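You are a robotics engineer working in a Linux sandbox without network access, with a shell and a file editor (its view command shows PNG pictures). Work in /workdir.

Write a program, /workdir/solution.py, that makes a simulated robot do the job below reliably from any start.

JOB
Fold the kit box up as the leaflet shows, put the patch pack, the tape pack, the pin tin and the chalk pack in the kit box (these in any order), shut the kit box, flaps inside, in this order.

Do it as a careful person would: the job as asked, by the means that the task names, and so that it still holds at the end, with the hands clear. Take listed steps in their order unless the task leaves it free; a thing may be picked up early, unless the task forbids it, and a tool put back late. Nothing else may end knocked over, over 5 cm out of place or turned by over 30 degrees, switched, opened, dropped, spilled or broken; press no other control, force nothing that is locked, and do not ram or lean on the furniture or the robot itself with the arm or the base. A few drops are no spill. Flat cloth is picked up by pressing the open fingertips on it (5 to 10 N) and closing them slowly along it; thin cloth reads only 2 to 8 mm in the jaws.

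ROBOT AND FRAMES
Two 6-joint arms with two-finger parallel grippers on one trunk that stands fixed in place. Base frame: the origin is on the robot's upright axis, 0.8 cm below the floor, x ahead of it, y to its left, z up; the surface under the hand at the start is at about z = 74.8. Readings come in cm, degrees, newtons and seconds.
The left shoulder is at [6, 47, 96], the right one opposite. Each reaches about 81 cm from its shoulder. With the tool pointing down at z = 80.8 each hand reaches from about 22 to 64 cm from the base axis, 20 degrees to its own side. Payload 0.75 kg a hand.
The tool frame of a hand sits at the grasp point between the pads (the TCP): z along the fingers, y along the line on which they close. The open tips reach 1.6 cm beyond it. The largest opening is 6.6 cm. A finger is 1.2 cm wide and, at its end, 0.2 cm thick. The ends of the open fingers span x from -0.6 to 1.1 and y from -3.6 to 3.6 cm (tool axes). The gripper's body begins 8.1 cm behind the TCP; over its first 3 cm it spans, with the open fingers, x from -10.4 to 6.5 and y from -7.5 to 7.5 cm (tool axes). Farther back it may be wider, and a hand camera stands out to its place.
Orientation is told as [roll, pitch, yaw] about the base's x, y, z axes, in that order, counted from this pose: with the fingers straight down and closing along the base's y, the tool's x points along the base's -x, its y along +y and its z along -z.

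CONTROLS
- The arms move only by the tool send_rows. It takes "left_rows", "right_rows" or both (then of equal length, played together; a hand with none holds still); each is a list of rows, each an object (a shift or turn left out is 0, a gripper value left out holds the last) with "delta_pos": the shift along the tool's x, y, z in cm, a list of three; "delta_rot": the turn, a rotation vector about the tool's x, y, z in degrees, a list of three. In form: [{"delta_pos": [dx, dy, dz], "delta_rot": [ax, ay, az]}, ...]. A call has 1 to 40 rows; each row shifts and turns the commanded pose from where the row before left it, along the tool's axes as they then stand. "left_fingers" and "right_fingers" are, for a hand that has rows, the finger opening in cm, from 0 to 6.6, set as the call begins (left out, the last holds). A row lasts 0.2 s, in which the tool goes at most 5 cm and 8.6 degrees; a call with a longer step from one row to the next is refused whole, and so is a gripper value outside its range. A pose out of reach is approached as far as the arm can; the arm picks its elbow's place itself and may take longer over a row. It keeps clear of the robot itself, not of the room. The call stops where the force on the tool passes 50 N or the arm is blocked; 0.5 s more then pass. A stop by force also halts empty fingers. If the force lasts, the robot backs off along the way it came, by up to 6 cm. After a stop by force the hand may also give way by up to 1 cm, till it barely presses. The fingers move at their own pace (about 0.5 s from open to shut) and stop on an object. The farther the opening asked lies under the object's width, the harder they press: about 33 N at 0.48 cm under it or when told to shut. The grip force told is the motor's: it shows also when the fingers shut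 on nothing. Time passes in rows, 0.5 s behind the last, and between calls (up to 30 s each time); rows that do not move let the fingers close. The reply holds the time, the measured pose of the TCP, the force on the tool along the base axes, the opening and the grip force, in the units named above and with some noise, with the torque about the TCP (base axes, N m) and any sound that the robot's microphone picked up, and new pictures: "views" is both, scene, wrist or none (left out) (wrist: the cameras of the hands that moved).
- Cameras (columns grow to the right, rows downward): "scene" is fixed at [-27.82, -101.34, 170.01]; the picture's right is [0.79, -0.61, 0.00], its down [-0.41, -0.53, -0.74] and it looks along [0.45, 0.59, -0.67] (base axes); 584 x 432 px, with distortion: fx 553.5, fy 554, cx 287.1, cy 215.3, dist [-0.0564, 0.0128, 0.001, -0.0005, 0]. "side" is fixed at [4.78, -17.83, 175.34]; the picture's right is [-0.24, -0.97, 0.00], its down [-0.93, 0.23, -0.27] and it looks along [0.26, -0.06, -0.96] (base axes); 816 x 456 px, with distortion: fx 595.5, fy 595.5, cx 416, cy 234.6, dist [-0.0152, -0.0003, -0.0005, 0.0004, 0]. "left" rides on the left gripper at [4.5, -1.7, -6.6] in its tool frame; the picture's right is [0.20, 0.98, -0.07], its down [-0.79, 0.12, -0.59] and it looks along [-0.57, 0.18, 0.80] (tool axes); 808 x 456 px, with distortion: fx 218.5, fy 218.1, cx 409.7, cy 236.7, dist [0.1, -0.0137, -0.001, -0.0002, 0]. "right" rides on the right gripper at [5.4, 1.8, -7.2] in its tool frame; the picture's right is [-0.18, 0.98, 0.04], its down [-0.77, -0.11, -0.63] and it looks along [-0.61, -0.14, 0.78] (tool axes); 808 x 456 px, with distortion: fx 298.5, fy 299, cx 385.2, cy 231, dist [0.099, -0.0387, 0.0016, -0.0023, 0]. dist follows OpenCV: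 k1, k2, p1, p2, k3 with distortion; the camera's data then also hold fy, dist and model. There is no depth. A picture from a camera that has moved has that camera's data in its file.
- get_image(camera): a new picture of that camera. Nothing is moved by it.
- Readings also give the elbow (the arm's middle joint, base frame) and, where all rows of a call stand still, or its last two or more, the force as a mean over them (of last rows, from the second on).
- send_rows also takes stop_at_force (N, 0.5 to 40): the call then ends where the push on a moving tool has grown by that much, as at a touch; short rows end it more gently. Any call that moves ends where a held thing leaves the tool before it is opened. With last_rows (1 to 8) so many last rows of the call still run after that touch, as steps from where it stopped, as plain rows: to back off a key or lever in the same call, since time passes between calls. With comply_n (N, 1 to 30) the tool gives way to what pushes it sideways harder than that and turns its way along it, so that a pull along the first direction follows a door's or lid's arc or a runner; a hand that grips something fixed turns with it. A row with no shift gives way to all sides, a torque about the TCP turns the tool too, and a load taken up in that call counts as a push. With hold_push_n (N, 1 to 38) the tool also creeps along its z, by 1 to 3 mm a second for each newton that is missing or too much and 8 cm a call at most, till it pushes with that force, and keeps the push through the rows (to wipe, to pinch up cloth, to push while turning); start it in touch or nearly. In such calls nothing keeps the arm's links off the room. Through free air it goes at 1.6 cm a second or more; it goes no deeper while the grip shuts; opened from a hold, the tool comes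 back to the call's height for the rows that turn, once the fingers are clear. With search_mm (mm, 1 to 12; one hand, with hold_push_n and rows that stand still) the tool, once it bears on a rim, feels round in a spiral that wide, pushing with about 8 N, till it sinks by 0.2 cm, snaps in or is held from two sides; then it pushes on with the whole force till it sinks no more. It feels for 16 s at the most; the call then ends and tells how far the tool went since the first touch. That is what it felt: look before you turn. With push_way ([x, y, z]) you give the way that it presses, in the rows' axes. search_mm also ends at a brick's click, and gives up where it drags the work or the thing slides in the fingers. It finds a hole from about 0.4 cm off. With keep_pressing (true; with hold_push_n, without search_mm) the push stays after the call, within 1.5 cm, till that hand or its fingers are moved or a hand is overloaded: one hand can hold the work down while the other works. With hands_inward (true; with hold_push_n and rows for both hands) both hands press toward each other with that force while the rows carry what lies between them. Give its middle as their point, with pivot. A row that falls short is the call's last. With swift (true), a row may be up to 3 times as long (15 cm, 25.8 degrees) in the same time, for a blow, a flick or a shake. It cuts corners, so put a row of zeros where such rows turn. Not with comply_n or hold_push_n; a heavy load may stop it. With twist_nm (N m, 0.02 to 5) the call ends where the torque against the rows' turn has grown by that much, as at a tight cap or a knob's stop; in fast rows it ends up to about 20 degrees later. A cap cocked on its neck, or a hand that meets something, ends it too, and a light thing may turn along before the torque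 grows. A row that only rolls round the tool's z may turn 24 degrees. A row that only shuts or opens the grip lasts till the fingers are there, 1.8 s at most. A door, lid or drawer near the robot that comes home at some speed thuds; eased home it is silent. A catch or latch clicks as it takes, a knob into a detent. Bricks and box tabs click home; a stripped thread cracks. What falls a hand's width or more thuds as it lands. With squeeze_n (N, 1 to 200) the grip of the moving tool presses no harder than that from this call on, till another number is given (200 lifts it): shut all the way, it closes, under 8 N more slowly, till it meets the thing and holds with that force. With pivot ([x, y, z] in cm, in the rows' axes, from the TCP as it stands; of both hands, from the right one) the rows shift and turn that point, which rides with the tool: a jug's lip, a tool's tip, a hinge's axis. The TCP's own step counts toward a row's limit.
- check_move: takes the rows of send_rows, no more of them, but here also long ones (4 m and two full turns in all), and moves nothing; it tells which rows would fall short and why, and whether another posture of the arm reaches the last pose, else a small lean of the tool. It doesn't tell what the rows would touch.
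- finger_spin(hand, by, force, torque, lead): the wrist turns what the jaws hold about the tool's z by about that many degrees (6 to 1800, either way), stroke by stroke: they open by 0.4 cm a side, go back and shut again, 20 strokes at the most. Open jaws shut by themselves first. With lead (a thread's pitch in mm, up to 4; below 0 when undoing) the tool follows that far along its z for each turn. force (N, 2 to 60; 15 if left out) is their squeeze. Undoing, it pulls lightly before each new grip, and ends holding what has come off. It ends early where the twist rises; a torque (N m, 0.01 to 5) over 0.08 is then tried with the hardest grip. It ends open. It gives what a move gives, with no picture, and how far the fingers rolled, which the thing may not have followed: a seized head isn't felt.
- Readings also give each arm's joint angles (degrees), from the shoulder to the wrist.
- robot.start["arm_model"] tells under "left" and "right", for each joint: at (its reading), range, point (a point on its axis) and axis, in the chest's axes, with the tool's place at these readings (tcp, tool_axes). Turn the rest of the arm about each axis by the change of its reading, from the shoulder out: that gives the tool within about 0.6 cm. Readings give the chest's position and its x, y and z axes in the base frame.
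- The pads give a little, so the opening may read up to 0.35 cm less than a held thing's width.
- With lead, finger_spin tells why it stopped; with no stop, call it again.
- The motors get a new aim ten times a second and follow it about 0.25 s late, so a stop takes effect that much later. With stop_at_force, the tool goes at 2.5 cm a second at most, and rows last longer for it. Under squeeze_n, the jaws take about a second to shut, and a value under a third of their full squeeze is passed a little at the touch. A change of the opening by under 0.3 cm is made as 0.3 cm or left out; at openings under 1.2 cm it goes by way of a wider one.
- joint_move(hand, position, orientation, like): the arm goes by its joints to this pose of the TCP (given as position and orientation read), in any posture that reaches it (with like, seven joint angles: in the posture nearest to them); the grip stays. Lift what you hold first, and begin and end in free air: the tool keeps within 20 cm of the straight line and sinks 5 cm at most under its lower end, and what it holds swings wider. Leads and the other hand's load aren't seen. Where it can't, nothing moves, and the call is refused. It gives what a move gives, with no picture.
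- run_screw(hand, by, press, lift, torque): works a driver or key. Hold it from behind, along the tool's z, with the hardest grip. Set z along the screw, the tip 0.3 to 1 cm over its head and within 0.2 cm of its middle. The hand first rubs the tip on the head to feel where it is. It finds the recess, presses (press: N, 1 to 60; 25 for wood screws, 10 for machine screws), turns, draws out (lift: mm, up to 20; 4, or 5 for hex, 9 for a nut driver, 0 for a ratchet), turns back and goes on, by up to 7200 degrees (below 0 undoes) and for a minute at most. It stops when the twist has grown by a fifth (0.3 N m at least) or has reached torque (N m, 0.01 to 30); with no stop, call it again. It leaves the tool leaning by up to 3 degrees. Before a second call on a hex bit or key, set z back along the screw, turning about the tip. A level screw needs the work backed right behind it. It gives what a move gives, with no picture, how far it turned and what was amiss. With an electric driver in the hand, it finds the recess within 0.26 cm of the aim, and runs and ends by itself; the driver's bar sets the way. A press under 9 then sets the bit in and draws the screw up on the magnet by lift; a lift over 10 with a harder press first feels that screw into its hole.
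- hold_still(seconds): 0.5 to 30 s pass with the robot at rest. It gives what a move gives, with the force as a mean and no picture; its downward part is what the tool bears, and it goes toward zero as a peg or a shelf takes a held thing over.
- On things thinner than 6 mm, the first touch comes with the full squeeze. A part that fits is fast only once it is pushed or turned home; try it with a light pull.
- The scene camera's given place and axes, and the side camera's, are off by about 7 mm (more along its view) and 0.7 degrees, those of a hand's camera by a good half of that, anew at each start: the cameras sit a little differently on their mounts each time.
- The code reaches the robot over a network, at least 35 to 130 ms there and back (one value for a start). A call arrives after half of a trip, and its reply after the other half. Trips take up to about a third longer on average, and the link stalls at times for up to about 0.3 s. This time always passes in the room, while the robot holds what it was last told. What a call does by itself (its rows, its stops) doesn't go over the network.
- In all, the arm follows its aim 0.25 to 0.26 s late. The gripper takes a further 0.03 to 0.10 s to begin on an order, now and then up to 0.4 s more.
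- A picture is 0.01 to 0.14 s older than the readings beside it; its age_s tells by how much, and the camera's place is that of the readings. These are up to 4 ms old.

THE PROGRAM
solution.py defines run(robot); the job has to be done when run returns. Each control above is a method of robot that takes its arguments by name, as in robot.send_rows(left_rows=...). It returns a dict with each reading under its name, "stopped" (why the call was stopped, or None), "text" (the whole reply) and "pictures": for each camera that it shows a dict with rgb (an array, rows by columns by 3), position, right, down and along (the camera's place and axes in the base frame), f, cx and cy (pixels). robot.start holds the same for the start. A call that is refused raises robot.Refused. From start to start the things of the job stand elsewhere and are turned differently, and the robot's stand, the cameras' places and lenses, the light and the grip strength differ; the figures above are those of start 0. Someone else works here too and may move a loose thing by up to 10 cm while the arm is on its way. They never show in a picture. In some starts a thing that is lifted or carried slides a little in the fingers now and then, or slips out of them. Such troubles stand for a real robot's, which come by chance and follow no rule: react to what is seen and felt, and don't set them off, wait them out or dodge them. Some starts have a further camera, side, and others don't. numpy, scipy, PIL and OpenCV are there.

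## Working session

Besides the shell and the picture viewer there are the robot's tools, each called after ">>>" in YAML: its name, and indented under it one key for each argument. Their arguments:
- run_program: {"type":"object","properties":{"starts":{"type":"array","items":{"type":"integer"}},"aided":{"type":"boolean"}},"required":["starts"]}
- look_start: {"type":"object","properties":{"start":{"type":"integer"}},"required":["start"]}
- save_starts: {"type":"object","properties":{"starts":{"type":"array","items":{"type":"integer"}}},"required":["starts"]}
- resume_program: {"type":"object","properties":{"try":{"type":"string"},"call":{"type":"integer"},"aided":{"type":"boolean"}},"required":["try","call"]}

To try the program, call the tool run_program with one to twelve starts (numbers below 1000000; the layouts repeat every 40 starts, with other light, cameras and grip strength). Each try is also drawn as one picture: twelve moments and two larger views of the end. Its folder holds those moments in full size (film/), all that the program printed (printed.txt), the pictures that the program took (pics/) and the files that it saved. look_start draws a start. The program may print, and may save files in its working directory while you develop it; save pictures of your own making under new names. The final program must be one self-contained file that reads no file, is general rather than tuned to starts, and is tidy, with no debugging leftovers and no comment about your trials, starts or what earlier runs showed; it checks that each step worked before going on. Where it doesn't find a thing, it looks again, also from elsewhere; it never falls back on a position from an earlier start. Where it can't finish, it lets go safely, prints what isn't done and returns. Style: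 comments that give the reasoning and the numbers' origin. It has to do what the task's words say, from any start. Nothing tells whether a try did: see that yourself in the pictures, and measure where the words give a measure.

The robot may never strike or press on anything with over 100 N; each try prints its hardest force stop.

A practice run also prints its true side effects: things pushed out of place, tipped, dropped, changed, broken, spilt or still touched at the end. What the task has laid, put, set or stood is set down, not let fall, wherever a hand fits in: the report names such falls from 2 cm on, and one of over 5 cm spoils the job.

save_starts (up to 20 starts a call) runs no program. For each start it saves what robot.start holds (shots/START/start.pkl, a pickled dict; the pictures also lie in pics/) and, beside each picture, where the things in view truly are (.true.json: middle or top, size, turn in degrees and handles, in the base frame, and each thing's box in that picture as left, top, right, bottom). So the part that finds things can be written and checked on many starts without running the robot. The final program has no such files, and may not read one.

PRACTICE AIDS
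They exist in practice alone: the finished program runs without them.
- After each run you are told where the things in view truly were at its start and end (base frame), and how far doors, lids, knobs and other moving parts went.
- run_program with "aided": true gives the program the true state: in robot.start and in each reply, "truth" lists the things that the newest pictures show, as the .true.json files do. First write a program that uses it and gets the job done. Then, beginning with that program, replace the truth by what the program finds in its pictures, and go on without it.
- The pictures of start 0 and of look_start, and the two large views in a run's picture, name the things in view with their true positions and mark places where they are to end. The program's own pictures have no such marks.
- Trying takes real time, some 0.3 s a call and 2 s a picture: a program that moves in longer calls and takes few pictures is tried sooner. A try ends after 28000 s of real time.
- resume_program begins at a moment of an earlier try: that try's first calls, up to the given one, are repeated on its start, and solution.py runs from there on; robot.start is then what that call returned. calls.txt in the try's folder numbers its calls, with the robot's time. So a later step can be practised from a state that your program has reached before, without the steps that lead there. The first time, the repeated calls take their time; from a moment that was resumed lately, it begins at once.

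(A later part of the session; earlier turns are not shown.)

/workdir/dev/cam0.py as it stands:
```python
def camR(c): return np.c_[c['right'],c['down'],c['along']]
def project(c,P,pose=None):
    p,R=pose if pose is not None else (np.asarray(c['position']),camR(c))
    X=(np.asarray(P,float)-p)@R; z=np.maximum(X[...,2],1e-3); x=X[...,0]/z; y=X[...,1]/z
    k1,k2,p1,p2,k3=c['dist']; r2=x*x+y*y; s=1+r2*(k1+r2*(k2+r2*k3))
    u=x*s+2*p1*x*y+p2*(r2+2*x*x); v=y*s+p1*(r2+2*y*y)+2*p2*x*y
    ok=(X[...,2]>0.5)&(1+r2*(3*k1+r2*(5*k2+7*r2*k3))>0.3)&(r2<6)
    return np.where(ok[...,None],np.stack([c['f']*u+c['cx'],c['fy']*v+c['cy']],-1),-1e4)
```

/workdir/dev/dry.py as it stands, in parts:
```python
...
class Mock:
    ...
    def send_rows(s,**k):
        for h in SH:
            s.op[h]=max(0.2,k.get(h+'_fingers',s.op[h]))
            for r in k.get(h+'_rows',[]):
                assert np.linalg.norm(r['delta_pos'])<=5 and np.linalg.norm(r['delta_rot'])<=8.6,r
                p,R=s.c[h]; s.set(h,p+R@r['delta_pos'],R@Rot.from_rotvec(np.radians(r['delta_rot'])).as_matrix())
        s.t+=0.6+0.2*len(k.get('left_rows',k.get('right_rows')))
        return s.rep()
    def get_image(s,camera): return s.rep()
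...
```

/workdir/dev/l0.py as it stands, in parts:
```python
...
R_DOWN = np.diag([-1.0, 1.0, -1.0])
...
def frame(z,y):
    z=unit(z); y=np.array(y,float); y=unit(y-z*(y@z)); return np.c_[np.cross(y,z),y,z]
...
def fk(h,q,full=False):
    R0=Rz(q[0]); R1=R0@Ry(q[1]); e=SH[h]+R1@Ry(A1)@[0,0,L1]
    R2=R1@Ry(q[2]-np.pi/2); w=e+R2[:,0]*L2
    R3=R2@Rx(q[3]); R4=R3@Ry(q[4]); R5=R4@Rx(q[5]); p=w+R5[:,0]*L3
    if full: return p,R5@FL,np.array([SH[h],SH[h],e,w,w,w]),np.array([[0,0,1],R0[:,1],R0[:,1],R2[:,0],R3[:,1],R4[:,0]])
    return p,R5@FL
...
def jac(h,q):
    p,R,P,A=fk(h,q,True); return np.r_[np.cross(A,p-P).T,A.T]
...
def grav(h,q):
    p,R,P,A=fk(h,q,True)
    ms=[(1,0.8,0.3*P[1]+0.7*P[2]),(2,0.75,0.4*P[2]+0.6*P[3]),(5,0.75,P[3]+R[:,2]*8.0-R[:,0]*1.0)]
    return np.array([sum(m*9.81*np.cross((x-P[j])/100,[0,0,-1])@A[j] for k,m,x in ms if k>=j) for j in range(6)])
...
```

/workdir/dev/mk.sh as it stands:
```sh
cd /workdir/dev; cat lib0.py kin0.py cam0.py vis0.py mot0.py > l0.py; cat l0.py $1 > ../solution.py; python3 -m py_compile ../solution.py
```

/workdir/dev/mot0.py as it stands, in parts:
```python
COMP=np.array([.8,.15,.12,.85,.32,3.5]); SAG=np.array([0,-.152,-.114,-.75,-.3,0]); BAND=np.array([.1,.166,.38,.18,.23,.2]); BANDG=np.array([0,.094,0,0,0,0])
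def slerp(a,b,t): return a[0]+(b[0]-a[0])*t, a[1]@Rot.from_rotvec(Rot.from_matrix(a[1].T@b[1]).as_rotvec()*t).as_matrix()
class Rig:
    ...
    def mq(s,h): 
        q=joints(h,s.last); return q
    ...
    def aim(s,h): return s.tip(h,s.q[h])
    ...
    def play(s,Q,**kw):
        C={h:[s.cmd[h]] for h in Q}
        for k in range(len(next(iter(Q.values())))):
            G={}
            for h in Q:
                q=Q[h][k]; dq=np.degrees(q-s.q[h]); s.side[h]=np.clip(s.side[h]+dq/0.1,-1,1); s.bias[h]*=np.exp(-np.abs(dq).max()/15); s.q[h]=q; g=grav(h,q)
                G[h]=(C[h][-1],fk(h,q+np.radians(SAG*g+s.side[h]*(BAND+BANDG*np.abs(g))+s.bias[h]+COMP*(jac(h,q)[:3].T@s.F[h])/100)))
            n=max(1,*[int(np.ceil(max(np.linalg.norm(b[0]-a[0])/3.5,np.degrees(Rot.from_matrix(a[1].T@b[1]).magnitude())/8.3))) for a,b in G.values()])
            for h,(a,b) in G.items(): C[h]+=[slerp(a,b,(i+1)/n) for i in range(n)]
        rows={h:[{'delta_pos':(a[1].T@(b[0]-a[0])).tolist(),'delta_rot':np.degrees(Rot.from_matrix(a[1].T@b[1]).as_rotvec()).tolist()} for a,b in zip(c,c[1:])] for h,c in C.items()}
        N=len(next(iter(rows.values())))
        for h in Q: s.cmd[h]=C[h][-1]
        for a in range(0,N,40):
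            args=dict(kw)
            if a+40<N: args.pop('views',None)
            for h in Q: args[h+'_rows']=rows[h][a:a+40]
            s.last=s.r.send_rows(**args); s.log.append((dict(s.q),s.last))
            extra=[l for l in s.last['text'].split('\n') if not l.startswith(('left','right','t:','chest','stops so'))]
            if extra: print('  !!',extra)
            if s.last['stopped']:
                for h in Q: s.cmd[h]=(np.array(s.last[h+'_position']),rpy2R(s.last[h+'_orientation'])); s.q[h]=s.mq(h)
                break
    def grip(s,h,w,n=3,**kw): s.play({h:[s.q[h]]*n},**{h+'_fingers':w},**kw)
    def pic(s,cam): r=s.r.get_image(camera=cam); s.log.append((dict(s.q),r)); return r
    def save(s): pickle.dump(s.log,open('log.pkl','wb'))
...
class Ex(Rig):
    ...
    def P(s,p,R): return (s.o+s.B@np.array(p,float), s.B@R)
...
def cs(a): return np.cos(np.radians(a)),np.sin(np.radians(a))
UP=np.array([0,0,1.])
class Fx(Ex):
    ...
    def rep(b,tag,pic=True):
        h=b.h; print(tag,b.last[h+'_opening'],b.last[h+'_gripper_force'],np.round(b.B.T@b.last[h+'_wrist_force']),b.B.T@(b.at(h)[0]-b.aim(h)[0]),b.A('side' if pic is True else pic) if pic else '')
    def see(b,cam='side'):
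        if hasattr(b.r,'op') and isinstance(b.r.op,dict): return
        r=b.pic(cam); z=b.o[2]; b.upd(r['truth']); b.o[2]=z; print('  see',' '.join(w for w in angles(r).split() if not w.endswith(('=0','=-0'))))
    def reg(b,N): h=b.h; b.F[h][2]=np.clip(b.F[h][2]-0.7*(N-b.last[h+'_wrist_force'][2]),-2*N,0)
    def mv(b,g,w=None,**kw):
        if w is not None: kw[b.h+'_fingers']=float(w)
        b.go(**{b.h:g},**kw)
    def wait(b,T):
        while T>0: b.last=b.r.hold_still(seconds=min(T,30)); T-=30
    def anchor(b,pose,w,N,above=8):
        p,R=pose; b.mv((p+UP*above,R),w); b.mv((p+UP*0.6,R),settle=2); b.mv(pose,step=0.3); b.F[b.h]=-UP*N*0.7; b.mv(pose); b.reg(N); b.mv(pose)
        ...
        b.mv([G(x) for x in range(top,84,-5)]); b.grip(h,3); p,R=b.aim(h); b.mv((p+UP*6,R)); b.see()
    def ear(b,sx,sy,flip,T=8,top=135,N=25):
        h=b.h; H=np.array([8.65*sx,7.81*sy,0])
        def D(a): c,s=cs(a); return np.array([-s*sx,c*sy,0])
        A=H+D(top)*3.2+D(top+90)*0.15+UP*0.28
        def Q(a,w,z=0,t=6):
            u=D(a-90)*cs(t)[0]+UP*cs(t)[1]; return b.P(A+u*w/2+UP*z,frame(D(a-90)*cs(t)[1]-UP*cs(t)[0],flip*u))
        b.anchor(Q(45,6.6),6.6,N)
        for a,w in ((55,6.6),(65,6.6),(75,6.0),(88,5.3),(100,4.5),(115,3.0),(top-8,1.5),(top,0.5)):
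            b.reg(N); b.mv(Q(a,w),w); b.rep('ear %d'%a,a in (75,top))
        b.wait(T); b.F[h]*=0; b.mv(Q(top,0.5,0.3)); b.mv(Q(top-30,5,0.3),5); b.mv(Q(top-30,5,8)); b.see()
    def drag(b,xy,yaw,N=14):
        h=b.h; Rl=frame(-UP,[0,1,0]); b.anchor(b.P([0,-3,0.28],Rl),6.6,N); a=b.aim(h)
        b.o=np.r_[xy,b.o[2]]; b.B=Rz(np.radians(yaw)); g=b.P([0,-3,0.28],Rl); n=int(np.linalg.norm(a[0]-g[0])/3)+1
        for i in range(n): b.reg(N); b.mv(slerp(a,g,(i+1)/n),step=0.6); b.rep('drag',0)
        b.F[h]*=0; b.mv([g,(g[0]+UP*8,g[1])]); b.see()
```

```bash
cd /workdir; sed -n '84,104p' runs/020_start21/calls.txt | cut -c1-150; ls runs/020_start21/film
```

```text
84 156.1 s send_rows
85 157.4 s send_rows
86 157.5 s get_image
87 162.1 s hold_still
88 163.5 s send_rows
89 166.1 s send_rows
90 167.1 s send_rows
91 168.7 s send_rows
92 173.6 s send_rows
93 174.8 s send_rows
94 177.6 s send_rows
95 177.6 s get_image
96 186.2 s hold_still
97 189.2 s send_rows
98 190.6 s send_rows
99 192.0 s send_rows
100 192.1 s get_image
101 194.3 s send_rows
102 195.6 s send_rows
103 196.4 s send_rows
104 197.4 s send_rows
00_0s.png
01_19s.png
02_31s.png
03_53s.png
04_76s.png
05_90s.png
06_110s.png
07_128s.png
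08_157s.png
09_189s.png
10_216s.png
11_250s.png
```

View /workdir/runs/020_start21/film.png

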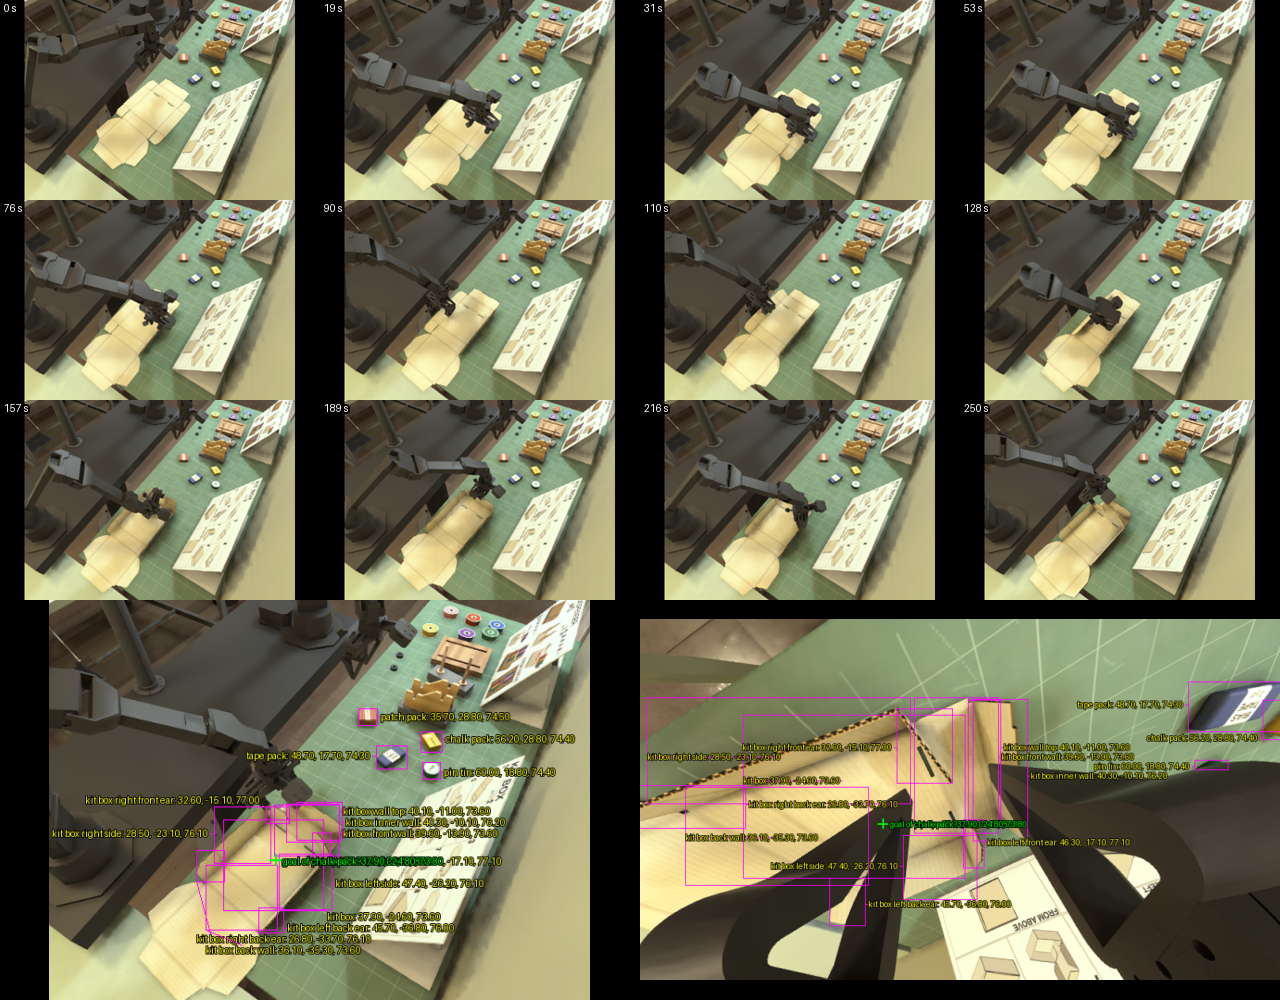

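```bash
cd /workdir/dev; python3 - <<'EOF'
s=open('mot0.py').read()
a=s.index("    def ear("); b=s.index("    def drag(")
s=s[:a]+'''    def ear(b,sx,sy,flip,T=6,top=137,N=22,v=0):
        h=b.h; H=np.array([8.65*sx,7.81*sy,0])
        def D(a): c,s=cs(a); return np.array([-s*sx,c*sy,0])
        A=H+D(top)*3.0+D(top+90)*0.15+UP*0.28
        def Q(a,w,z=0,t=6):
            u=D(a-90)*cs(t)[0]+UP*cs(t)[1]; dn=D(a-90)*cs(t)[1]-UP*cs(t)[0]; c,s=cs(np.interp(a,[75,125],[0,18]))
            return b.P(A+u*w/2+UP*(z+0.6*s),frame(dn*c-D(a)*s,flip*u))
        b.anchor(Q(45,6.6),6.6,N)
        for a,w in ((58,6.6),(72,6.3),(86,5.4),(100,4.4),(113,3.2),(top-11,1.9),(top,0.6)):
            b.reg(N); b.mv(Q(a,w),w); b.rep('ear %d'%a,bool(v) or a==top)
        b.wait(T)
        for a,w in ((top-11,1.9),(113,3.2),(100,4.4),(86,4.4)):
            b.reg(N); b.mv(Q(a,w),w); b.rep('back %d'%a,bool(v))
        b.F[h]*=0; b.mv([Q(a,w,0.3),Q(a,w,8)]); b.see()
'''+s[b:]
open('mot0.py','w').write(s)
EOF
cat > e16.py <<'EOF'
def run(robot):
    b=Fx(robot); h='right'; t0=time.time()
    b.ear(1,1,1,v=1); b.ear(-1,1,1,v=1)
    print('real',time.time()-t0)
EOF
sh mk.sh e16.py
```

```text
(no output)
```

>>> resume_program:
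  try: "020_start21"
  call: 100
  aided: true

```text
start 21: the program ran to its end; ended at 254 s after 66 calls; force stops 0; side effects: none; picture: runs/021_start21/film.png
truly, at the start (base frame, cm): kit box middle [38.5, -10.6, 73.6], turned 170.0 degrees; patch pack middle [35.7, 28.8, 74.5], turned 119.0 degrees; kit box inside top [38.5, -10.7, 73.7], turned 170.0 degrees; tape pack middle [48.7, 17.7, 74.3], turned -111.0 degrees; pin tin middle [60.0, 18.8, 74.4], turned 78.0 degrees; chalk pack middle [56.2, 28.8, 74.4], turned -41.0 degrees; kit box right side middle [27.4, -8.5, 73.6], turned to -0.0 degrees (shut 90.0, open 0.0); kit box front wall middle [40.5, 0.1, 73.6], turned to -0.0 degrees (shut 90.0, open 0.0); kit box right front ear middle [29.4, 2.0, 73.6], turned to -0.0 degrees (shut 90.0, open 0.0); kit box wall top middle [41.0, 3.0, 73.6], turned to -0.0 degrees (shut 90.0, open 0.0); kit box inner wall middle [41.6, 5.9, 73.6], turned to -0.0 degrees (shut 90.0, open 0.0); kit box back wall middle [36.6, -21.2, 73.6], turned to -0.0 degrees (shut 90.0, open 0.0); kit box right back ear middle [25.5, -19.1, 73.6], turned to 0.0 degrees (shut 90.0, open 0.0); kit box left side middle [49.7, -12.6, 73.6], turned to -0.0 degrees (shut 90.0, open 0.0); side wall middle [50.2, 37.9, 79.5], turned -90.0 degrees; kit box left front ear middle [51.6, -2.0, 73.6], turned to -0.0 degrees (shut 90.0, open 0.0)
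truly, at the end (base frame, cm): kit box middle [33.6, -26.2, 73.6], turned 145.0 degrees; patch pack middle [35.7, 28.8, 74.5], turned 119.0 degrees; kit box inside top [33.5, -26.3, 73.8], turned 145.0 degrees; tape pack middle [48.7, 17.7, 74.3], turned -111.0 degrees; pin tin middle [60.0, 18.8, 74.4], turned 78.0 degrees; chalk pack middle [56.2, 28.8, 74.4], turned -41.0 degrees; kit box right front ear middle [33.5, -14.5, 76.7], turned to 54.0 degrees (shut 90.0, open 0.0); kit box right side middle [26.1, -20.9, 76.2], turned to 78.7 degrees (shut 90.0, open 0.0); kit box inner wall middle [42.1, -14.2, 76.2], turned to 73.8 degrees (shut 90.0, open 0.0); kit box front wall middle [39.9, -17.3, 73.6], turned to 0.0 degrees (shut 90.0, open 0.0); kit box wall top middle [41.6, -14.9, 73.6], turned to 3.3 degrees (shut 90.0, open 0.0); kit box left front ear middle [44.1, -22.7, 76.8], turned to 69.1 degrees (shut 90.0, open 0.0); kit box right back ear middle [20.0, -29.8, 76.2], turned to 1.4 degrees (shut 90.0, open 0.0); kit box left side middle [41.2, -31.5, 76.2], turned to 76.6 degrees (shut 90.0, open 0.0); kit box back wall middle [27.4, -35.1, 73.6], turned to -0.0 degrees (shut 90.0, open 0.0); kit box left back ear middle [35.0, -40.3, 76.2], turned to -0.4 degrees (shut 90.0, open 0.0)
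truly, parts that move: kit box right side turns from 90 (shut) to 0 (open) degrees: -0 at the start, -0 to 133.2 on the way, 78.7 at the end; kit box front wall turns from 90 (shut) to 0 (open) degrees: -0 at the start, -2.3 to 2 on the way, 0 at the end; kit box right front ear turns from 90 (shut) to 0 (open) degrees: -0 at the start, -0 to 94.4 on the way, 54 at the end; kit box wall top turns from 90 (shut) to 0 (open) degrees: -0 at the start, -0 to 15.9 on the way, 3.3 at the end; kit box inner wall turns from 90 (shut) to 0 (open) degrees: -0 at the start, -0 to 126.5 on the way, 73.8 at the end; kit box back wall turns from 90 (shut) to 0 (open) degrees: -0 at the start, -0.3 to 0.6 on the way, -0 at the end; kit box right back ear turns from 90 (shut) to 0 (open) degrees: 0 at the start, 0 to 8.9 on the way, 1.4 at the end; kit box left side turns from 90 (shut) to 0 (open) degrees: -0 at the start, -0 to 134.5 on the way, 76.6 at the end
=78 wt=4
ear 113 3.15 0.1 [ 5.  8. 19.] [-0.48  0.42 -0.14] box [37.6, -21.0, 73.6] y177.0 t0 iw=74 lfe=84 ls=89 rs=78 wt=4
ear 126 1.79 0.0 [ 4.  9. 20.] [-0.61  0.55 -0.07] box [37.5, -21.0, 73.6] y178.0 t0 iw=74 lfe=105 ls=87 rs=78 wt=4
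ear 137 0.61 1.2 [-6.  0. 31.] [-0.83  0.7  -0.07] box [37.6, -21.1, 73.6] y179.0 t0 iw=74 lfe=120 ls=85 rs=78 wt=4
back 126 1.84 0.0 [ 3.  6. 15.] [-0.64  0.53 -0.03] box [37.6, -21.2, 73.6] y179.0 t0 iw=74 lfe=103 ls=82 rs=78 wt=4
back 113 3.19 0.1 [-4. -3. 30.] [-0.38  0.1  -0.11] box [37.7, -21.5, 73.6] y179.0 t0 iw=74 lfe=84 ls=77 rs=78 wt=4
back 100 4.39 0.0 [-4. -4. 29.] [-0.26 -0.22 -0.18] box [37.8, -21.6, 73.6] y179.0 t0 iw=74 lfe=70 ls=77 rs=78 wt=4
back 86 4.43 0.8 [-6. -6. 27.] [-0.2  -0.44 -0.23] box [37.8, -21.6, 73.6] y179.0 t0 iw=74 lfe=70 ls=77 rs=78 wt=4
  see box [37.9, -21.5, 73.6] y178.0 t0 iw=74 lfe=70 ls=77 rs=78 wt=4
ear 58 6.59 0.6 [-4. -7. 23.] [-0.15 -0.18 -0.12] box [37.9, -21.5, 73.6] y178.0 t0 iw=74 lfe=70 ls=77 rfe=8 rs=86 wt=4
ear 72 6.31 0.0 [-5. -7. 22.] [-0.15 -0.22 -0.16] box [37.9, -21.5, 73.6] y178.0 t0 iw=74 lfe=70 ls=77 rfe=15 rs=97 wt=3
ear 86 5.64 7.2 [-2. -2. 19.] [-0.16  0.18  0.01] box [37.2, -22.1, 73.7] y171.0 t1 bw=1 fw=-2 iw=74 lfe=70 ls=77 rfe=24 rs=99 wt=3
ear 100 4.46 1.6 [-3. -0. 17.] [-0.48  0.48 -0.15] box [36.3, -23.6, 73.6] y163.0 t0 fw=-1 iw=74 lfe=69 ls=77 rfe=37 rs=95 wt=3
ear 113 3.21 1.3 [ 3.  4. 10.] [-0.31  0.19 -0.07] box [34.4, -25.8, 73.6] y151.0 t0 fw=-1 iw=74 lfe=69 ls=77 rfe=44 rs=94 wt=3
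  !! ['stopped in row 3 (right hand): the held thing left the tool; the commanded pose is now the measured one']
ear 126 1.98 1.2 [-0. -1.  2.] [0. 0. 0.] box [32.5, -26.6, 73.6] y141.0 t0 iw=74 lfe=69 ls=77 rbe=4 rfe=66 rs=92 wt=3
ear 137 0.51 0.1 [ 3.  6. 10.] [-0.09 -0.11 -0.27] box [32.4, -26.4, 73.6] y139.0 t0 iw=74 lfe=69 ls=77 rbe=9 rfe=94 rs=90 wt=3
back 126 1.98 2.7 [-7. -6. 28.] [-0.42 -0.55 -0.25] box [32.3, -26.6, 73.6] y140.0 t0 iw=74 lfe=69 ls=77 rbe=9 rfe=74 rs=89 wt=3
back 113 3.27 2.5 [-7. -7. 27.] [-0.51 -0.69 -0.28] box [32.7, -26.6, 73.6] y142.0 t0 iw=74 lfe=69 ls=77 rbe=5 rfe=54 rs=84 wt=3
back 100 4.45 2.9 [-7. -9. 32.] [-0.46 -0.85 -0.3 ] box [33.0, -26.6, 73.6] y143.0 t0 iw=74 lfe=69 ls=77 rbe=2 rfe=54 rs=81 wt=3
back 86 4.39 1.1 [-0. -0.  8.] [-0.28 -0.53 -0.16] box [33.6, -26.2, 73.6] y145.0 t0 iw=74 lfe=69 ls=77 rbe=1 rfe=54 rs=79 wt=3
  see box [33.6, -26.2, 73.6] y145.0 t0 iw=74 lfe=69 ls=77 rbe=1 rfe=54 rs=79 wt=3
real 77.07345795631409
```

```bash
cd /workdir/dev; python3 - <<'EOF'
s=open('mot0.py').read()
s=s.replace("def Q(a,w,z=0,t=6):","def Q(a,w,z=0,t=3):").replace("np.interp(a,[75,125],[0,18])","np.interp(a,[45,90,105,137],[-18,-5,3,18])").replace("UP*(z+0.6*s)","UP*(z+0.6*abs(s))").replace("T=6,top=137","T=6,top=143")
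a=s.index("        rows={h:[{'delta_pos'"); b=s.index("    def grip(")
s=s[:a]+'''        import re
        while len(C[h])>1:
            args=dict(kw); n=min(40,len(C[h])-1)
            if len(C[h])>41: args.pop('views',None)
            for h,c in C.items(): args[h+'_rows']=[{'delta_pos':(a[1].T@(b[0]-a[0])).tolist(),'delta_rot':np.degrees(Rot.from_matrix(a[1].T@b[1]).as_rotvec()).tolist()} for a,b in zip(c[:n],c[1:])]
            s.last=s.r.send_rows(**args)
            extra=[l for l in s.last['text'].split('\\n') if not l.startswith(('left','right','t:','chest','stops so'))]
            if extra: print('  !!',[e[:90] for e in extra])
            if s.last['stopped']:
                m=re.search(r'row (\\d+)',s.last['text']); n=int(m.group(1)) if m else n
                for h in Q:
                    if h in s.last['text'].split('stopped in')[-1][:30] or len(Q)==1: s.cmd[h]=s.guess(h)
                    else: s.cmd[h]=s.guess(h)
                if 'held thing' not in s.last['text']:
                    for h in Q: s.q[h]=s.mq(h)
                    break
                for h in Q: g=C[h][n]; C[h]=[slerp(s.cmd[h],g,t) for t in (0,1/3,2/3)]+C[h][n:]
            else:
                for h in Q: C[h]=C[h][n:]; s.cmd[h]=C[h][0]
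                s.log.append((dict(s.cmd),{k:v for k,v in s.last.items() if k!='pictures'}))
    def guess(s,h):
        q=s.mq(h); J=jac(h,q); tau=J[:3].T@s.last[h+'_wrist_force']/100+J[3:].T@s.last[h+'_moment']
        return fk(h,q+np.radians(SAG*grav(h,q)-COMP*tau))
'''+s[b:]
s=s.replace("r=s.r.get_image(camera=cam); s.log.append((dict(s.q),r)); return r","return s.r.get_image(camera=cam)")
open('mot0.py','w').write(s)
EOF
cat > e16.py <<'EOF'
def run(robot):
    b=Fx(robot); h='right'; t0=time.time()
    out=np.array([0,1.,0]); al=np.cross(UP,out)
    def U(a): return out*cs(a)[0]+UP*cs(a)[1]
    def G(f,T,s=2.5): return b.P(out*8.16+UP*0.15+U(f)*5.3+U(f+(T-f)*0.2)*0.68+U(T)*s,frame(-U(T),U(T-90)))
    b.mv(G(0,80,9),3); b.mv(G(0,80)); b.grip(h,0); b.rep('grip')
    for f,T in ((10,100),(20,120),(30,135),(40,145),(45,152)):
        b.mv(G(f,T)); b.rep(T)
    b.wait(6); b.rep('held'); b.mv(G(20,110)); b.grip(h,3); b.mv(G(20,110,9)); b.see()
    p,R=b.aim(h); b.mv((p+UP*3,R))
    b.ear(1,-1,-1,v=1); b.ear(-1,-1,-1,v=1); b.save()
    print('real',time.time()-t0)
EOF
sh mk.sh e16.py
```

```text
(no output)
```

>>> resume_program:
  try: "020_start21"
  call: 100
  aided: true

```text
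start 21: the program ran to its end; ended at 276 s after 86 calls; force stops 0; side effects: none; picture: runs/022_start21/film.png
truly, at the start (base frame, cm): kit box middle [38.5, -10.6, 73.6], turned 170.0 degrees; patch pack middle [35.7, 28.8, 74.5], turned 119.0 degrees; kit box inside top [38.5, -10.7, 73.7], turned 170.0 degrees; tape pack middle [48.7, 17.7, 74.3], turned -111.0 degrees; pin tin middle [60.0, 18.8, 74.4], turned 78.0 degrees; chalk pack middle [56.2, 28.8, 74.4], turned -41.0 degrees; kit box right side middle [27.4, -8.5, 73.6], turned to -0.0 degrees (shut 90.0, open 0.0); kit box front wall middle [40.5, 0.1, 73.6], turned to -0.0 degrees (shut 90.0, open 0.0); kit box right front ear middle [29.4, 2.0, 73.6], turned to -0.0 degrees (shut 90.0, open 0.0); kit box wall top middle [41.0, 3.0, 73.6], turned to -0.0 degrees (shut 90.0, open 0.0); kit box inner wall middle [41.6, 5.9, 73.6], turned to -0.0 degrees (shut 90.0, open 0.0); kit box back wall middle [36.6, -21.2, 73.6], turned to -0.0 degrees (shut 90.0, open 0.0); kit box right back ear middle [25.5, -19.1, 73.6], turned to 0.0 degrees (shut 90.0, open 0.0); kit box left side middle [49.7, -12.6, 73.6], turned to -0.0 degrees (shut 90.0, open 0.0); side wall middle [50.2, 37.9, 79.5], turned -90.0 degrees; kit box left front ear middle [51.6, -2.0, 73.6], turned to -0.0 degrees (shut 90.0, open 0.0)
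truly, at the end (base frame, cm): kit box middle [36.2, -20.2, 73.6], turned 174.0 degrees; patch pack middle [35.7, 28.8, 74.5], turned 119.0 degrees; kit box inside top [36.1, -20.3, 73.8], turned 174.0 degrees; tape pack middle [48.7, 17.7, 74.3], turned -111.0 degrees; pin tin middle [60.0, 18.8, 74.4], turned 78.0 degrees; chalk pack middle [56.2, 28.8, 74.4], turned -41.0 degrees; kit box right back ear middle [28.7, -27.8, 76.9], turned to 77.8 degrees (shut 90.0, open 0.0); kit box right side middle [26.9, -19.2, 76.2], turned to 75.4 degrees (shut 90.0, open 0.0); kit box back wall middle [35.0, -30.9, 73.6], turned to 0.0 degrees (shut 90.0, open 0.0); kit box left back ear middle [41.7, -29.3, 76.9], turned to 76.5 degrees (shut 90.0, open 0.0); kit box right lid wing middle [23.7, -40.4, 73.6], turned to 0.3 degrees (shut 90.0, open 0.0); kit box lid middle [33.9, -41.2, 73.6], turned to -0.0 degrees (shut 90.0, open 0.0); kit box left side middle [45.4, -21.2, 76.2], turned to 76.0 degrees (shut 90.0, open 0.0); kit box right front ear middle [28.1, -8.5, 76.2], turned to 0.0 degrees (shut 90.0, open 0.0); kit box front wall middle [37.3, -9.4, 73.6], turned to 0.1 degrees (shut 90.0, open 0.0); kit box inner wall middle [37.7, -5.7, 76.2], turned to 76.7 degrees (shut 90.0, open 0.0)
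truly, parts that move: kit box right side turns from 90 (shut) to 0 (open) degrees: -0 at the start, -0 to 89.4 on the way, 75.4 at the end; kit box front wall turns from 90 (shut) to 0 (open) degrees: -0 at the start, -0 to 2 on the way, 0.1 at the end; kit box right front ear turns from 90 (shut) to 0 (open) degrees: -0 at the start, -0 to -0 on the way, 0 at the end; kit box wall top turns from 90 (shut) to 0 (open) degrees: -0 at the start, -0 to 10.1 on the way, 3.6 at the end; kit box inner wall turns from 90 (shut) to 0 (open) degrees: -0 at the start, -0 to 130.5 on the way, 76.7 at the end; kit box back wall turns from 90 (shut) to 0 (open) degrees: -0 at the start, -0 to 2.3 on the way, 0 at the end; kit box right back ear turns from 90 (shut) to 0 (open) degrees: 0 at the start, 0 to 134 on the way, 77.8 at the end; kit box left side turns from 90 (shut) to 0 (open) degrees: -0 at the start, -0 to 80.3 on the way, 76 at the end
ear 72 6.27 0.0 [ 5.  4. 12.] [-0.07  0.03 -0.27] box [36.9, -20.6, 73.6] y171.0 t0 lbe=24 ls=76 rs=78
ear 86 5.36 0.0 [ 4.  2. 18.] [-0.07 -0.09 -0.19] box [36.9, -20.8, 73.6] y171.0 t0 lbe=51 ls=78 rs=78
ear 100 4.43 0.0 [ 3.  1. 21.] [-0.14 -0.3  -0.15] box [36.9, -21.0, 73.6] y171.0 t0 lbe=74 ls=80 rs=78 wt=4
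ear 113 3.08 0.1 [-4. -6. 27.] [-0.35 -0.81 -0.16] box [36.7, -21.2, 73.6] y171.0 t0 lbe=94 ls=80 rs=78 wt=4
ear 132 1.65 0.0 [-12. -12.  39.] [-0.4  -0.97 -0.1 ] box [36.9, -21.1, 73.6] y169.0 t0 lbe=116 ls=80 rs=78 wt=4
ear 143 0.53 0.0 [-8. -9. 28.] [-0.38 -0.89 -0.09] box [37.4, -20.7, 73.6] y167.0 t0 lbe=132 ls=79 rs=78 wt=4
back 132 1.92 1.7 [5. 4. 8.] [ 0.18 -0.24 -0.09] box [38.0, -20.3, 73.6] y168.0 t0 lbe=112 ls=78 rs=78 wt=4
back 113 3.27 1.4 [ 6.  4. 11.] [ 0.06 -0.06 -0.16] box [37.5, -20.4, 73.6] y169.0 t0 lbe=92 ls=76 rs=78 wt=4
back 100 4.45 2.5 [ 2.  2. 22.] [ 0.22  0.31 -0.18] box [37.6, -20.2, 73.6] y169.0 t0 lbe=77 ls=76 rs=78
back 86 4.41 1.2 [ 2.  1. 23.] [ 0.19  0.28 -0.25] box [37.6, -20.2, 73.6] y170.0 t0 lbe=77 ls=76 rs=78 wt=4
  see box [37.3, -20.4, 73.6] y170.0 t0 iw=77 lbe=77 ls=76 rs=78
ear 58 6.59 1.3 [3. 5. 7.] [ 0.03  0.23 -0.07] box [37.2, -20.5, 73.6] y170.0 t0 lbe=77 ls=76 rs=78 wt=4
ear 72 6.33 2.0 [ 2.  5. 11.] [-0.19  0.1  -0.1 ] box [36.7, -20.3, 73.6] y172.0 t0 lbe=77 ls=76 rbe=16 rs=85 wt=4
ear 86 5.4 0.2 [-3. -3. 26.] [-0.32 -0.12 -0.12] box [36.5, -20.3, 73.6] y174.0 t0 lbe=77 ls=76 rbe=47 rs=86
ear 100 4.35 0.1 [-4. -3. 28.] [-0.28 -0.19 -0.11] box [36.4, -20.5, 73.6] y174.0 t0 lbe=77 ls=76 rbe=76 rs=89 wt=4
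ear 113 3.1 0.1 [-2. -6. 27.] [-0.12 -0.43 -0.13] box [36.4, -20.8, 73.6] y174.0 t0 lbe=77 ls=76 rbe=98 rs=87 wt=4
ear 132 1.84 0.0 [-1. -6. 25.] [ 0.03 -0.77 -0.24] box [36.4, -21.0, 73.6] y174.0 t0 lbe=77 ls=76 rbe=118 rs=84 wt=4
ear 143 0.67 0.0 [ 0. -6. 24.] [ 0.25 -0.92 -0.26] box [36.5, -21.1, 73.6] y174.0 t0 lbe=77 ls=76 rbe=134 rs=82 wt=4
back 132 1.82 0.1 [ 1. -1. 14.] [-0.11 -0.51 -0.21] box [36.3, -20.8, 73.6] y174.0 t0 lbe=76 ls=76 rbe=118 rs=79 wt=4
back 113 3.23 0.0 [ 0.  2. 15.] [-0.39 -0.12 -0.17] box [36.2, -20.4, 73.6] y174.0 t0 lbe=76 ls=76 rbe=97 rs=76 wt=4
back 100 4.46 1.0 [-2.  4. 17.] [-0.53  0.15 -0.12] box [36.2, -20.1, 73.6] y174.0 t0 lbe=76 ls=76 rbe=79 rs=75 wt=4
back 86 4.41 0.0 [-2.  1. 22.] [-0.5  -0.02 -0.09] box [36.2, -20.1, 73.6] y174.0 t0 lbe=76 ls=76 rbe=78 rs=75 wt=4
  see box [36.2, -20.2, 73.6] y174.0 t0 iw=77 lbe=76 ls=76 rbe=78 rs=75
real 97.1441855430603
```

```bash
cd /workdir; head -16 runs/022*/printed.txt | cut -c1-170
```

```text
grip 0.17 33.8 [-1. -4.  2.] [-0.01 -0.08 -0.32] box [37.5, -20.1, 73.6] y172.0 t0 iw=75 ls=79 rs=78 wt=4
100 0.17 33.2 [ 3.  5. -1.] [0.06 0.02 0.01] box [37.5, -20.1, 74.0] y172.0 t2 bw=2 fw=2 iw=90 ls=79 rs=78 wt=5
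120 0.17 32.9 [ 4.  4. -3.] [-0.04 -0.06 -0.13] box [37.3, -20.4, 74.4] y172.0 t4 bw=2 fw=2 iw=106 ls=79 rs=78 wt=7
135 0.17 33.4 [1. 0. 2.] [-0.1  -0.06 -0.19] box [37.1, -20.8, 74.8] y172.0 t6 bw=2 fw=2 iw=118 ls=79 rs=78 wt=8
145 0.17 33.2 [1. 1. 2.] [-0.14 -0.08 -0.16] box [37.1, -21.3, 75.3] y172.0 t8 bw=2 fw=2 iw=125 ls=79 rs=78 wt=10
152 0.17 33.0 [2. 1. 1.] [-0.17 -0.05 -0.18] box [37.0, -21.7, 75.5] y172.0 t8 bw=2 fw=2 iw=130 ls=79 rs=78 wt=10
held 0.17 33.0 [0. 1. 1.] [-0.16 -0.03 -0.14] box [37.0, -21.6, 75.5] y172.0 t8 bw=2 fw=2 iw=130 ls=79 rs=78 wt=10
  see box [36.9, -20.6, 73.6] y172.0 t0 iw=77 ls=79 rs=78 wt=4
ear 58 6.57 0.0 [6. 3. 8.] [ 0.03  0.09 -0.24] box [36.9, -20.6, 73.6] y172.0 t0 ls=76 rs=78 wt=4
ear 72 6.27 0.0 [ 5.  4. 12.] [-0.07  0.03 -0.27] box [36.9, -20.6, 73.6] y171.0 t0 lbe=24 ls=76 rs=78
ear 86 5.36 0.0 [ 4.  2. 18.] [-0.07 -0.09 -0.19] box [36.9, -20.8, 73.6] y171.0 t0 lbe=51 ls=78 rs=78
ear 100 4.43 0.0 [ 3.  1. 21.] [-0.14 -0.3  -0.15] box [36.9, -21.0, 73.6] y171.0 t0 lbe=74 ls=80 rs=78 wt=4
ear 113 3.08 0.1 [-4. -6. 27.] [-0.35 -0.81 -0.16] box [36.7, -21.2, 73.6] y171.0 t0 lbe=94 ls=80 rs=78 wt=4
ear 132 1.65 0.0 [-12. -12.  39.] [-0.4  -0.97 -0.1 ] box [36.9, -21.1, 73.6] y169.0 t0 lbe=116 ls=80 rs=78 wt=4
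ear 143 0.53 0.0 [-8. -9. 28.] [-0.38 -0.89 -0.09] box [37.4, -20.7, 73.6] y167.0 t0 lbe=132 ls=79 rs=78 wt=4
back 132 1.92 1.7 [5. 4. 8.] [ 0.18 -0.24 -0.09] box [38.0, -20.3, 73.6] y168.0 t0 lbe=112 ls=78 rs=78 wt=4
```

```bash
cd /workdir; head -5 runs/020*/printed.txt | cut -c1-170
cd dev; cat >> mot0.py <<'EOF'
    def hold_down(b,p,tilt=15,N=22):
        h=b.h; R=frame([0,cs(tilt)[1],-cs(tilt)[0]],[-1,0,0]); b.anchor(b.P(p,R),6.6,N); b.reg(N); b.mv(b.aim(h)); b.rep('anchor',0)
    def let_go(b):
        h=b.h; b.F[h]*=0; p,R=b.aim(h); b.mv([(p,R),(p+UP*10,R)])
    def front(b):
        out=np.array([0,1.,0])
        def U(a): return out*cs(a)[0]+UP*cs(a)[1]
        def G(f,T,s=2.5): return b.P(out*8.16+UP*0.15+U(f)*5.98+U(T)*s,frame(-U(T),U(T-90)))
        def K(Y,z,t,w): return b.P(out*Y+UP*z-U(-t)*w/2,frame(-U(90-t),U(-t)))
        b.h='right'; b.hold_down([0,-15,0.28]); b.see(); b.h=h='left'
        b.mv(G(0,82,10),3.5); b.mv(G(0,82)); b.grip(h,0); b.rep('grip',0)
        b.mv([G(f,82+f*0.6) for f in (10,20,30)]); b.rep('lift'); b.wait(4); b.mv(G(18,93)); b.grip(h,3); b.mv(G(18,93,7))
        b.mv([K(18,9,20,6.6),K(17,3,45,6.6),K(15,0.7,45,6.6)],6.6); b.mv(K(13.0,0.6,45,6.6),settle=1); b.rep('under')
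        for f in (40,65,90):
            p=out*8.16+UP*0.15+U(f)*np.interp(f,[20,90],[4.6,3.8])+U(f-90)*np.interp(f,[20,45],[0.7,0.15]); b.mv(K(p[1],p[2],45,6.6),step=0.6); b.rep('fw %d'%f)
        for z,t,w in ((3.8,45,4.2),(3.6,30,3.6),(3.2,15,3.2),(2.5,0,2.8),(1.5,0,2.4),(1.5,0,1.6),(1.5,0,0)):
            b.mv(K(8.3,z,t,max(w,1)),w,step=0.4,turn=3,still=2); b.rep('fork %s %s %s'%(z,t,w))
        b.wait(3); b.grip(h,3); b.rep('open'); b.mv(K(9.3,10,0,3)); b.see('left')
        b.h='right'; b.let_go(); b.see()
EOF
cat > e17.py <<'EOF'
def run(robot):
    b=Fx(robot); h='right'; t0=time.time()
    b.ear(1,1,1); b.ear(-1,1,1); p,R=b.aim(h); b.mv((p+UP*3,R_DOWN)); b.ear(1,-1,-1); b.ear(-1,-1,-1)
    b.drag([35,-8],-5); b.mv(b.P([0,-15,12],frame(-UP,[-1,0,0]))); b.see()
    b.front()
    print('real',time.time()-t0)
EOF
sh mk.sh e17.py; python3 dry.py 21
```

```text
drag 6.59 0.0 [3. 5. 2.] [-0.48  0.32 -0.07] 
drag 6.55 0.1 [2. 6. 6.] [-0.71  0.49 -0.12] 
drag 6.54 0.0 [2. 6. 9.] [-0.78  0.67 -0.11] 
drag 6.57 0.1 [ 1.  6. 10.] [-0.74  0.82 -0.09] 
  see box [38.1, -19.1, 73.6] y174.0 t0
dry ok 142 calls 147 s
LIMIT call 10 right [40.52 71.34 36.41 13.48 74.35 80.02]
LIMIT call 11 right [41.18 72.05 34.68 12.23 75.84 76.68]
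LIMIT call 11 right [41.87 72.7  33.12 10.98 77.17 73.28]
LIMIT call 11 right [42.58 73.26 31.78  9.73 78.32 69.84]
LIMIT call 12 right [43.17 70.21 34.19  8.62 77.17 65.9 ]
```

>>> resume_program:
  try: "020_start21"
  call: 100
  aided: true

```text
start 21: the program ran to its end; ended at 380 s after 151 calls; force stops 0; side effects: none; picture: runs/023_start21/film.png
truly, at the start (base frame, cm): kit box middle [38.5, -10.6, 73.6], turned 170.0 degrees; patch pack middle [35.7, 28.8, 74.5], turned 119.0 degrees; kit box inside top [38.5, -10.7, 73.7], turned 170.0 degrees; tape pack middle [48.7, 17.7, 74.3], turned -111.0 degrees; pin tin middle [60.0, 18.8, 74.4], turned 78.0 degrees; chalk pack middle [56.2, 28.8, 74.4], turned -41.0 degrees; kit box right side middle [27.4, -8.5, 73.6], turned to -0.0 degrees (shut 90.0, open 0.0); kit box front wall middle [40.5, 0.1, 73.6], turned to -0.0 degrees (shut 90.0, open 0.0); kit box right front ear middle [29.4, 2.0, 73.6], turned to -0.0 degrees (shut 90.0, open 0.0); kit box wall top middle [41.0, 3.0, 73.6], turned to -0.0 degrees (shut 90.0, open 0.0); kit box inner wall middle [41.6, 5.9, 73.6], turned to -0.0 degrees (shut 90.0, open 0.0); kit box back wall middle [36.6, -21.2, 73.6], turned to -0.0 degrees (shut 90.0, open 0.0); kit box right back ear middle [25.5, -19.1, 73.6], turned to 0.0 degrees (shut 90.0, open 0.0); kit box left side middle [49.7, -12.6, 73.6], turned to -0.0 degrees (shut 90.0, open 0.0); side wall middle [50.2, 37.9, 79.5], turned -90.0 degrees; kit box left front ear middle [51.6, -2.0, 73.6], turned to -0.0 degrees (shut 90.0, open 0.0)
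truly, at the end (base frame, cm): kit box middle [37.4, -9.4, 73.6], turned 173.0 degrees; patch pack middle [35.7, 28.8, 74.5], turned 119.0 degrees; kit box inside top [37.4, -9.6, 73.8], turned 173.0 degrees; tape pack middle [48.7, 17.7, 74.3], turned -111.0 degrees; pin tin middle [60.0, 18.8, 74.4], turned 78.0 degrees; chalk pack middle [56.2, 28.8, 74.4], turned -41.0 degrees; kit box inner wall middle [38.9, 3.1, 78.0], turned to 92.1 degrees (shut 90.0, open 0.0); kit box right front ear middle [31.6, -0.3, 77.0], turned to 79.5 degrees (shut 90.0, open 0.0); kit box wall top middle [39.0, 4.0, 75.6], turned to 4.0 degrees (shut 90.0, open 0.0); kit box front wall middle [38.6, 1.2, 74.5], turned to 20.1 degrees (shut 90.0, open 0.0); kit box left front ear middle [45.2, -1.7, 77.0], turned to 75.6 degrees (shut 90.0, open 0.0); kit box right back ear middle [29.7, -17.1, 77.0], turned to 75.9 degrees (shut 90.0, open 0.0); kit box back wall middle [36.2, -20.2, 73.6], turned to -0.0 degrees (shut 90.0, open 0.0); kit box left back ear middle [43.2, -18.7, 77.0], turned to 75.0 degrees (shut 90.0, open 0.0); kit box lid middle [35.0, -30.4, 73.6], turned to 0.0 degrees (shut 90.0, open 0.0); kit box right side middle [28.0, -8.3, 76.1], turned to 71.1 degrees (shut 90.0, open 0.0)
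truly, parts that move: kit box right side turns from 90 (shut) to 0 (open) degrees: -0 at the start, -0 to 88 on the way, 71.1 at the end; kit box front wall turns from 90 (shut) to 0 (open) degrees: -0 at the start, -0.1 to 44.1 on the way, 20.1 at the end; kit box right front ear turns from 90 (shut) to 0 (open) degrees: -0 at the start, -0 to 135.6 on the way, 79.5 at the end; kit box wall top turns from 90 (shut) to 0 (open) degrees: -0 at the start, -0 to 13.3 on the way, 4 at the end; kit box inner wall turns from 90 (shut) to 0 (open) degrees: -0 at the start, -0 to 154.7 on the way, 92.1 at the end; kit box back wall turns from 90 (shut) to 0 (open) degrees: -0 at the start, -0.1 to 3.9 on the way, -0 at the end; kit box right back ear turns from 90 (shut) to 0 (open) degrees: 0 at the start, 0 to 130.3 on the way, 75.9 at the end; kit box left side turns from 90 (shut) to 0 (open) degrees: -0 at the start, -0 to 82 on the way, 76.6 at the end
37.2, -19.4, 73.6] y174.0 t0 lbe=75 lfe=75 ls=77 rbe=76 rfe=79 rs=75
drag 6.52 0.0 [ 1. -5. 11.] [ 0.78 -0.78 -0.07] 
drag 6.5 0.2 [ 0. -6. 14.] [ 1.01 -0.85 -0.09] 
drag 6.5 0.1 [ 0. -8. 14.] [ 1.05 -0.77 -0.12] 
drag 6.5 0.1 [ 0. -6. 12.] [ 1.25 -0.82 -0.07] 
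  see box [36.1, -8.4, 73.6] y176.0 t0 iw=74 lbe=75 lfe=75 ls=77 rbe=76 rfe=79 rs=75 wt=4
  see box [36.1, -8.4, 73.6] y176.0 t0 lbe=75 ls=77 rbe=76 rfe=79 rs=75
anchor 6.57 0.6 [-2. -2. 22.] [-0.01  0.05  0.07] 
  see box [36.1, -8.4, 73.6] y176.0 t0 lbe=75 ls=77 rbe=76 rfe=79 rs=75
grip 0.17 32.6 [-4.  5.  1.] [ 0.01 -0.08 -0.15] 
lift 0.17 33.2 [-6.  9.  1.] [ 0.1   0.45 -0.31] box [36.1, -8.5, 74.6] y176.0 t6 bw=4 fw=5 iw=86 lbe=75 lfe=75 l=2 rbe=76 rfe=79 wt=5
under 6.59 0.5 [-7. 13. 10.] [ 0.94  0.83 -0.  ] box [36.5, -8.7, 73.6] y175.0 t0 iw=97 lbe=75 lfe=75 rbe=76 rfe=79 wt=2
fw 40 6.59 0.8 [-2. 10. -3.] [ 1.22  1.71 -0.84] box [36.7, -8.8, 73.6] y175.0 t0 fw=13 iw=99 lbe=75 lfe=75 rbe=76 rfe=79 wt=8
fw 65 6.59 0.8 [-5. 16.  3.] [ 1.98  2.54 -0.97] box [37.3, -9.2, 73.6] y174.0 t0 fw=23 iw=107 lbe=75 lfe=75 rbe=76 rfe=79 wt=10
fw 90 6.59 0.5 [-9. 24. 14.] [3.11 2.9  0.03] box [38.0, -9.7, 73.6] y172.0 t0 fw=35 iw=115 lbe=75 lfe=94 rbe=76 rfe=93 wt=12
fork 3.8 45 4.2 4.22 0.4 [-0. 16. 16.] [3.05 2.24 0.84] box [38.0, -9.8, 73.6] y172.0 t0 fw=44 iw=116 lbe=75 lfe=109 rbe=76 rfe=109 wt=12
fork 3.6 30 3.6 3.7 3.3 [-5. 16. 11.] [3.15 2.79 0.28] box [38.0, -9.8, 73.6] y172.0 t0 fw=35 iw=121 lbe=75 lfe=95 rbe=76 rfe=95 wt=12
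fork 3.2 15 3.2 3.36 5.2 [-4. 17.  8.] [3.15 3.04 0.1 ] box [38.0, -9.8, 73.6] y172.0 t0 fw=28 iw=124 lbe=75 lfe=89 rbe=76 rfe=89 wt=13
fork 2.5 0 2.8 2.81 1.3 [-3.  9.  3.] [1.49 1.21 0.19] box [37.7, -9.6, 73.6] y173.0 t0 fw=21 iw=144 lbe=75 lfe=87 rbe=76 rfe=87 wt=11
fork 1.5 0 2.4 2.47 2.0 [2. 3. 5.] [1.41 1.11 0.24] box [37.7, -9.6, 73.6] y173.0 t0 fw=13 iw=155 lbe=75 lfe=82 rbe=76 rfe=82 wt=13
fork 1.5 0 1.6 1.58 0.2 [ 9. -5. -1.] [1.1  0.68 0.34] box [37.7, -9.6, 73.6] y173.0 t0 fw=11 iw=154 lbe=75 lfe=82 rbe=76 rfe=82 wt=10
fork 1.5 0 0 0.0 26.1 [ 7. -7. -1.] [0.73 0.29 0.39] box [37.6, -9.6, 73.6] y173.0 t0 fw=13 iw=154 lbe=75 lfe=83 rbe=76 rfe=83 wt=10
open 2.98 0.1 [-0.  0.  1.] [0.65 0.23 0.39] box [37.6, -9.6, 73.6] y173.0 t0 fw=6 iw=151 lbe=75 lfe=81 rbe=76 rfe=81 wt=8
  see box [37.6, -9.6, 73.6] y173.0 t0 fw=20 iw=92 lbe=75 lfe=76 rbe=76 rfe=80 wt=4
  see box [37.4, -9.4, 73.6] y173.0 t0 fw=20 iw=92 lbe=75 lfe=76 rbe=76 rfe=80 rs=71 wt=4
real 241.01380133628845
```

```bash
cd /workdir; grep -E "see|!!|drag" runs/023*/printed.txt | cut -c1-170 | head -14
```

```text
  see box [37.8, -20.7, 73.6] y175.0 t0 iw=74 lfe=76 ls=76 rs=78 wt=4
  see box [37.2, -20.4, 73.6] y176.0 t0 iw=74 lfe=75 ls=76 rfe=80 rs=76 wt=4
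  see box [38.0, -19.8, 73.6] y173.0 t0 lbe=76 lfe=75 ls=77 rfe=79 rs=76
  see box [37.2, -19.4, 73.6] y174.0 t0 lbe=75 lfe=75 ls=77 rbe=76 rfe=79 rs=75
drag 6.52 0.0 [ 1. -5. 11.] [ 0.78 -0.78 -0.07] 
drag 6.5 0.2 [ 0. -6. 14.] [ 1.01 -0.85 -0.09] 
drag 6.5 0.1 [ 0. -8. 14.] [ 1.05 -0.77 -0.12] 
drag 6.5 0.1 [ 0. -6. 12.] [ 1.25 -0.82 -0.07] 
  see box [36.1, -8.4, 73.6] y176.0 t0 iw=74 lbe=75 lfe=75 ls=77 rbe=76 rfe=79 rs=75 wt=4
  see box [36.1, -8.4, 73.6] y176.0 t0 lbe=75 ls=77 rbe=76 rfe=79 rs=75
  see box [36.1, -8.4, 73.6] y176.0 t0 lbe=75 ls=77 rbe=76 rfe=79 rs=75
  see box [37.6, -9.6, 73.6] y173.0 t0 fw=20 iw=92 lbe=75 lfe=76 rbe=76 rfe=80 wt=4
  see box [37.4, -9.4, 73.6] y173.0 t0 fw=20 iw=92 lbe=75 lfe=76 rbe=76 rfe=80 rs=71 wt=4
```

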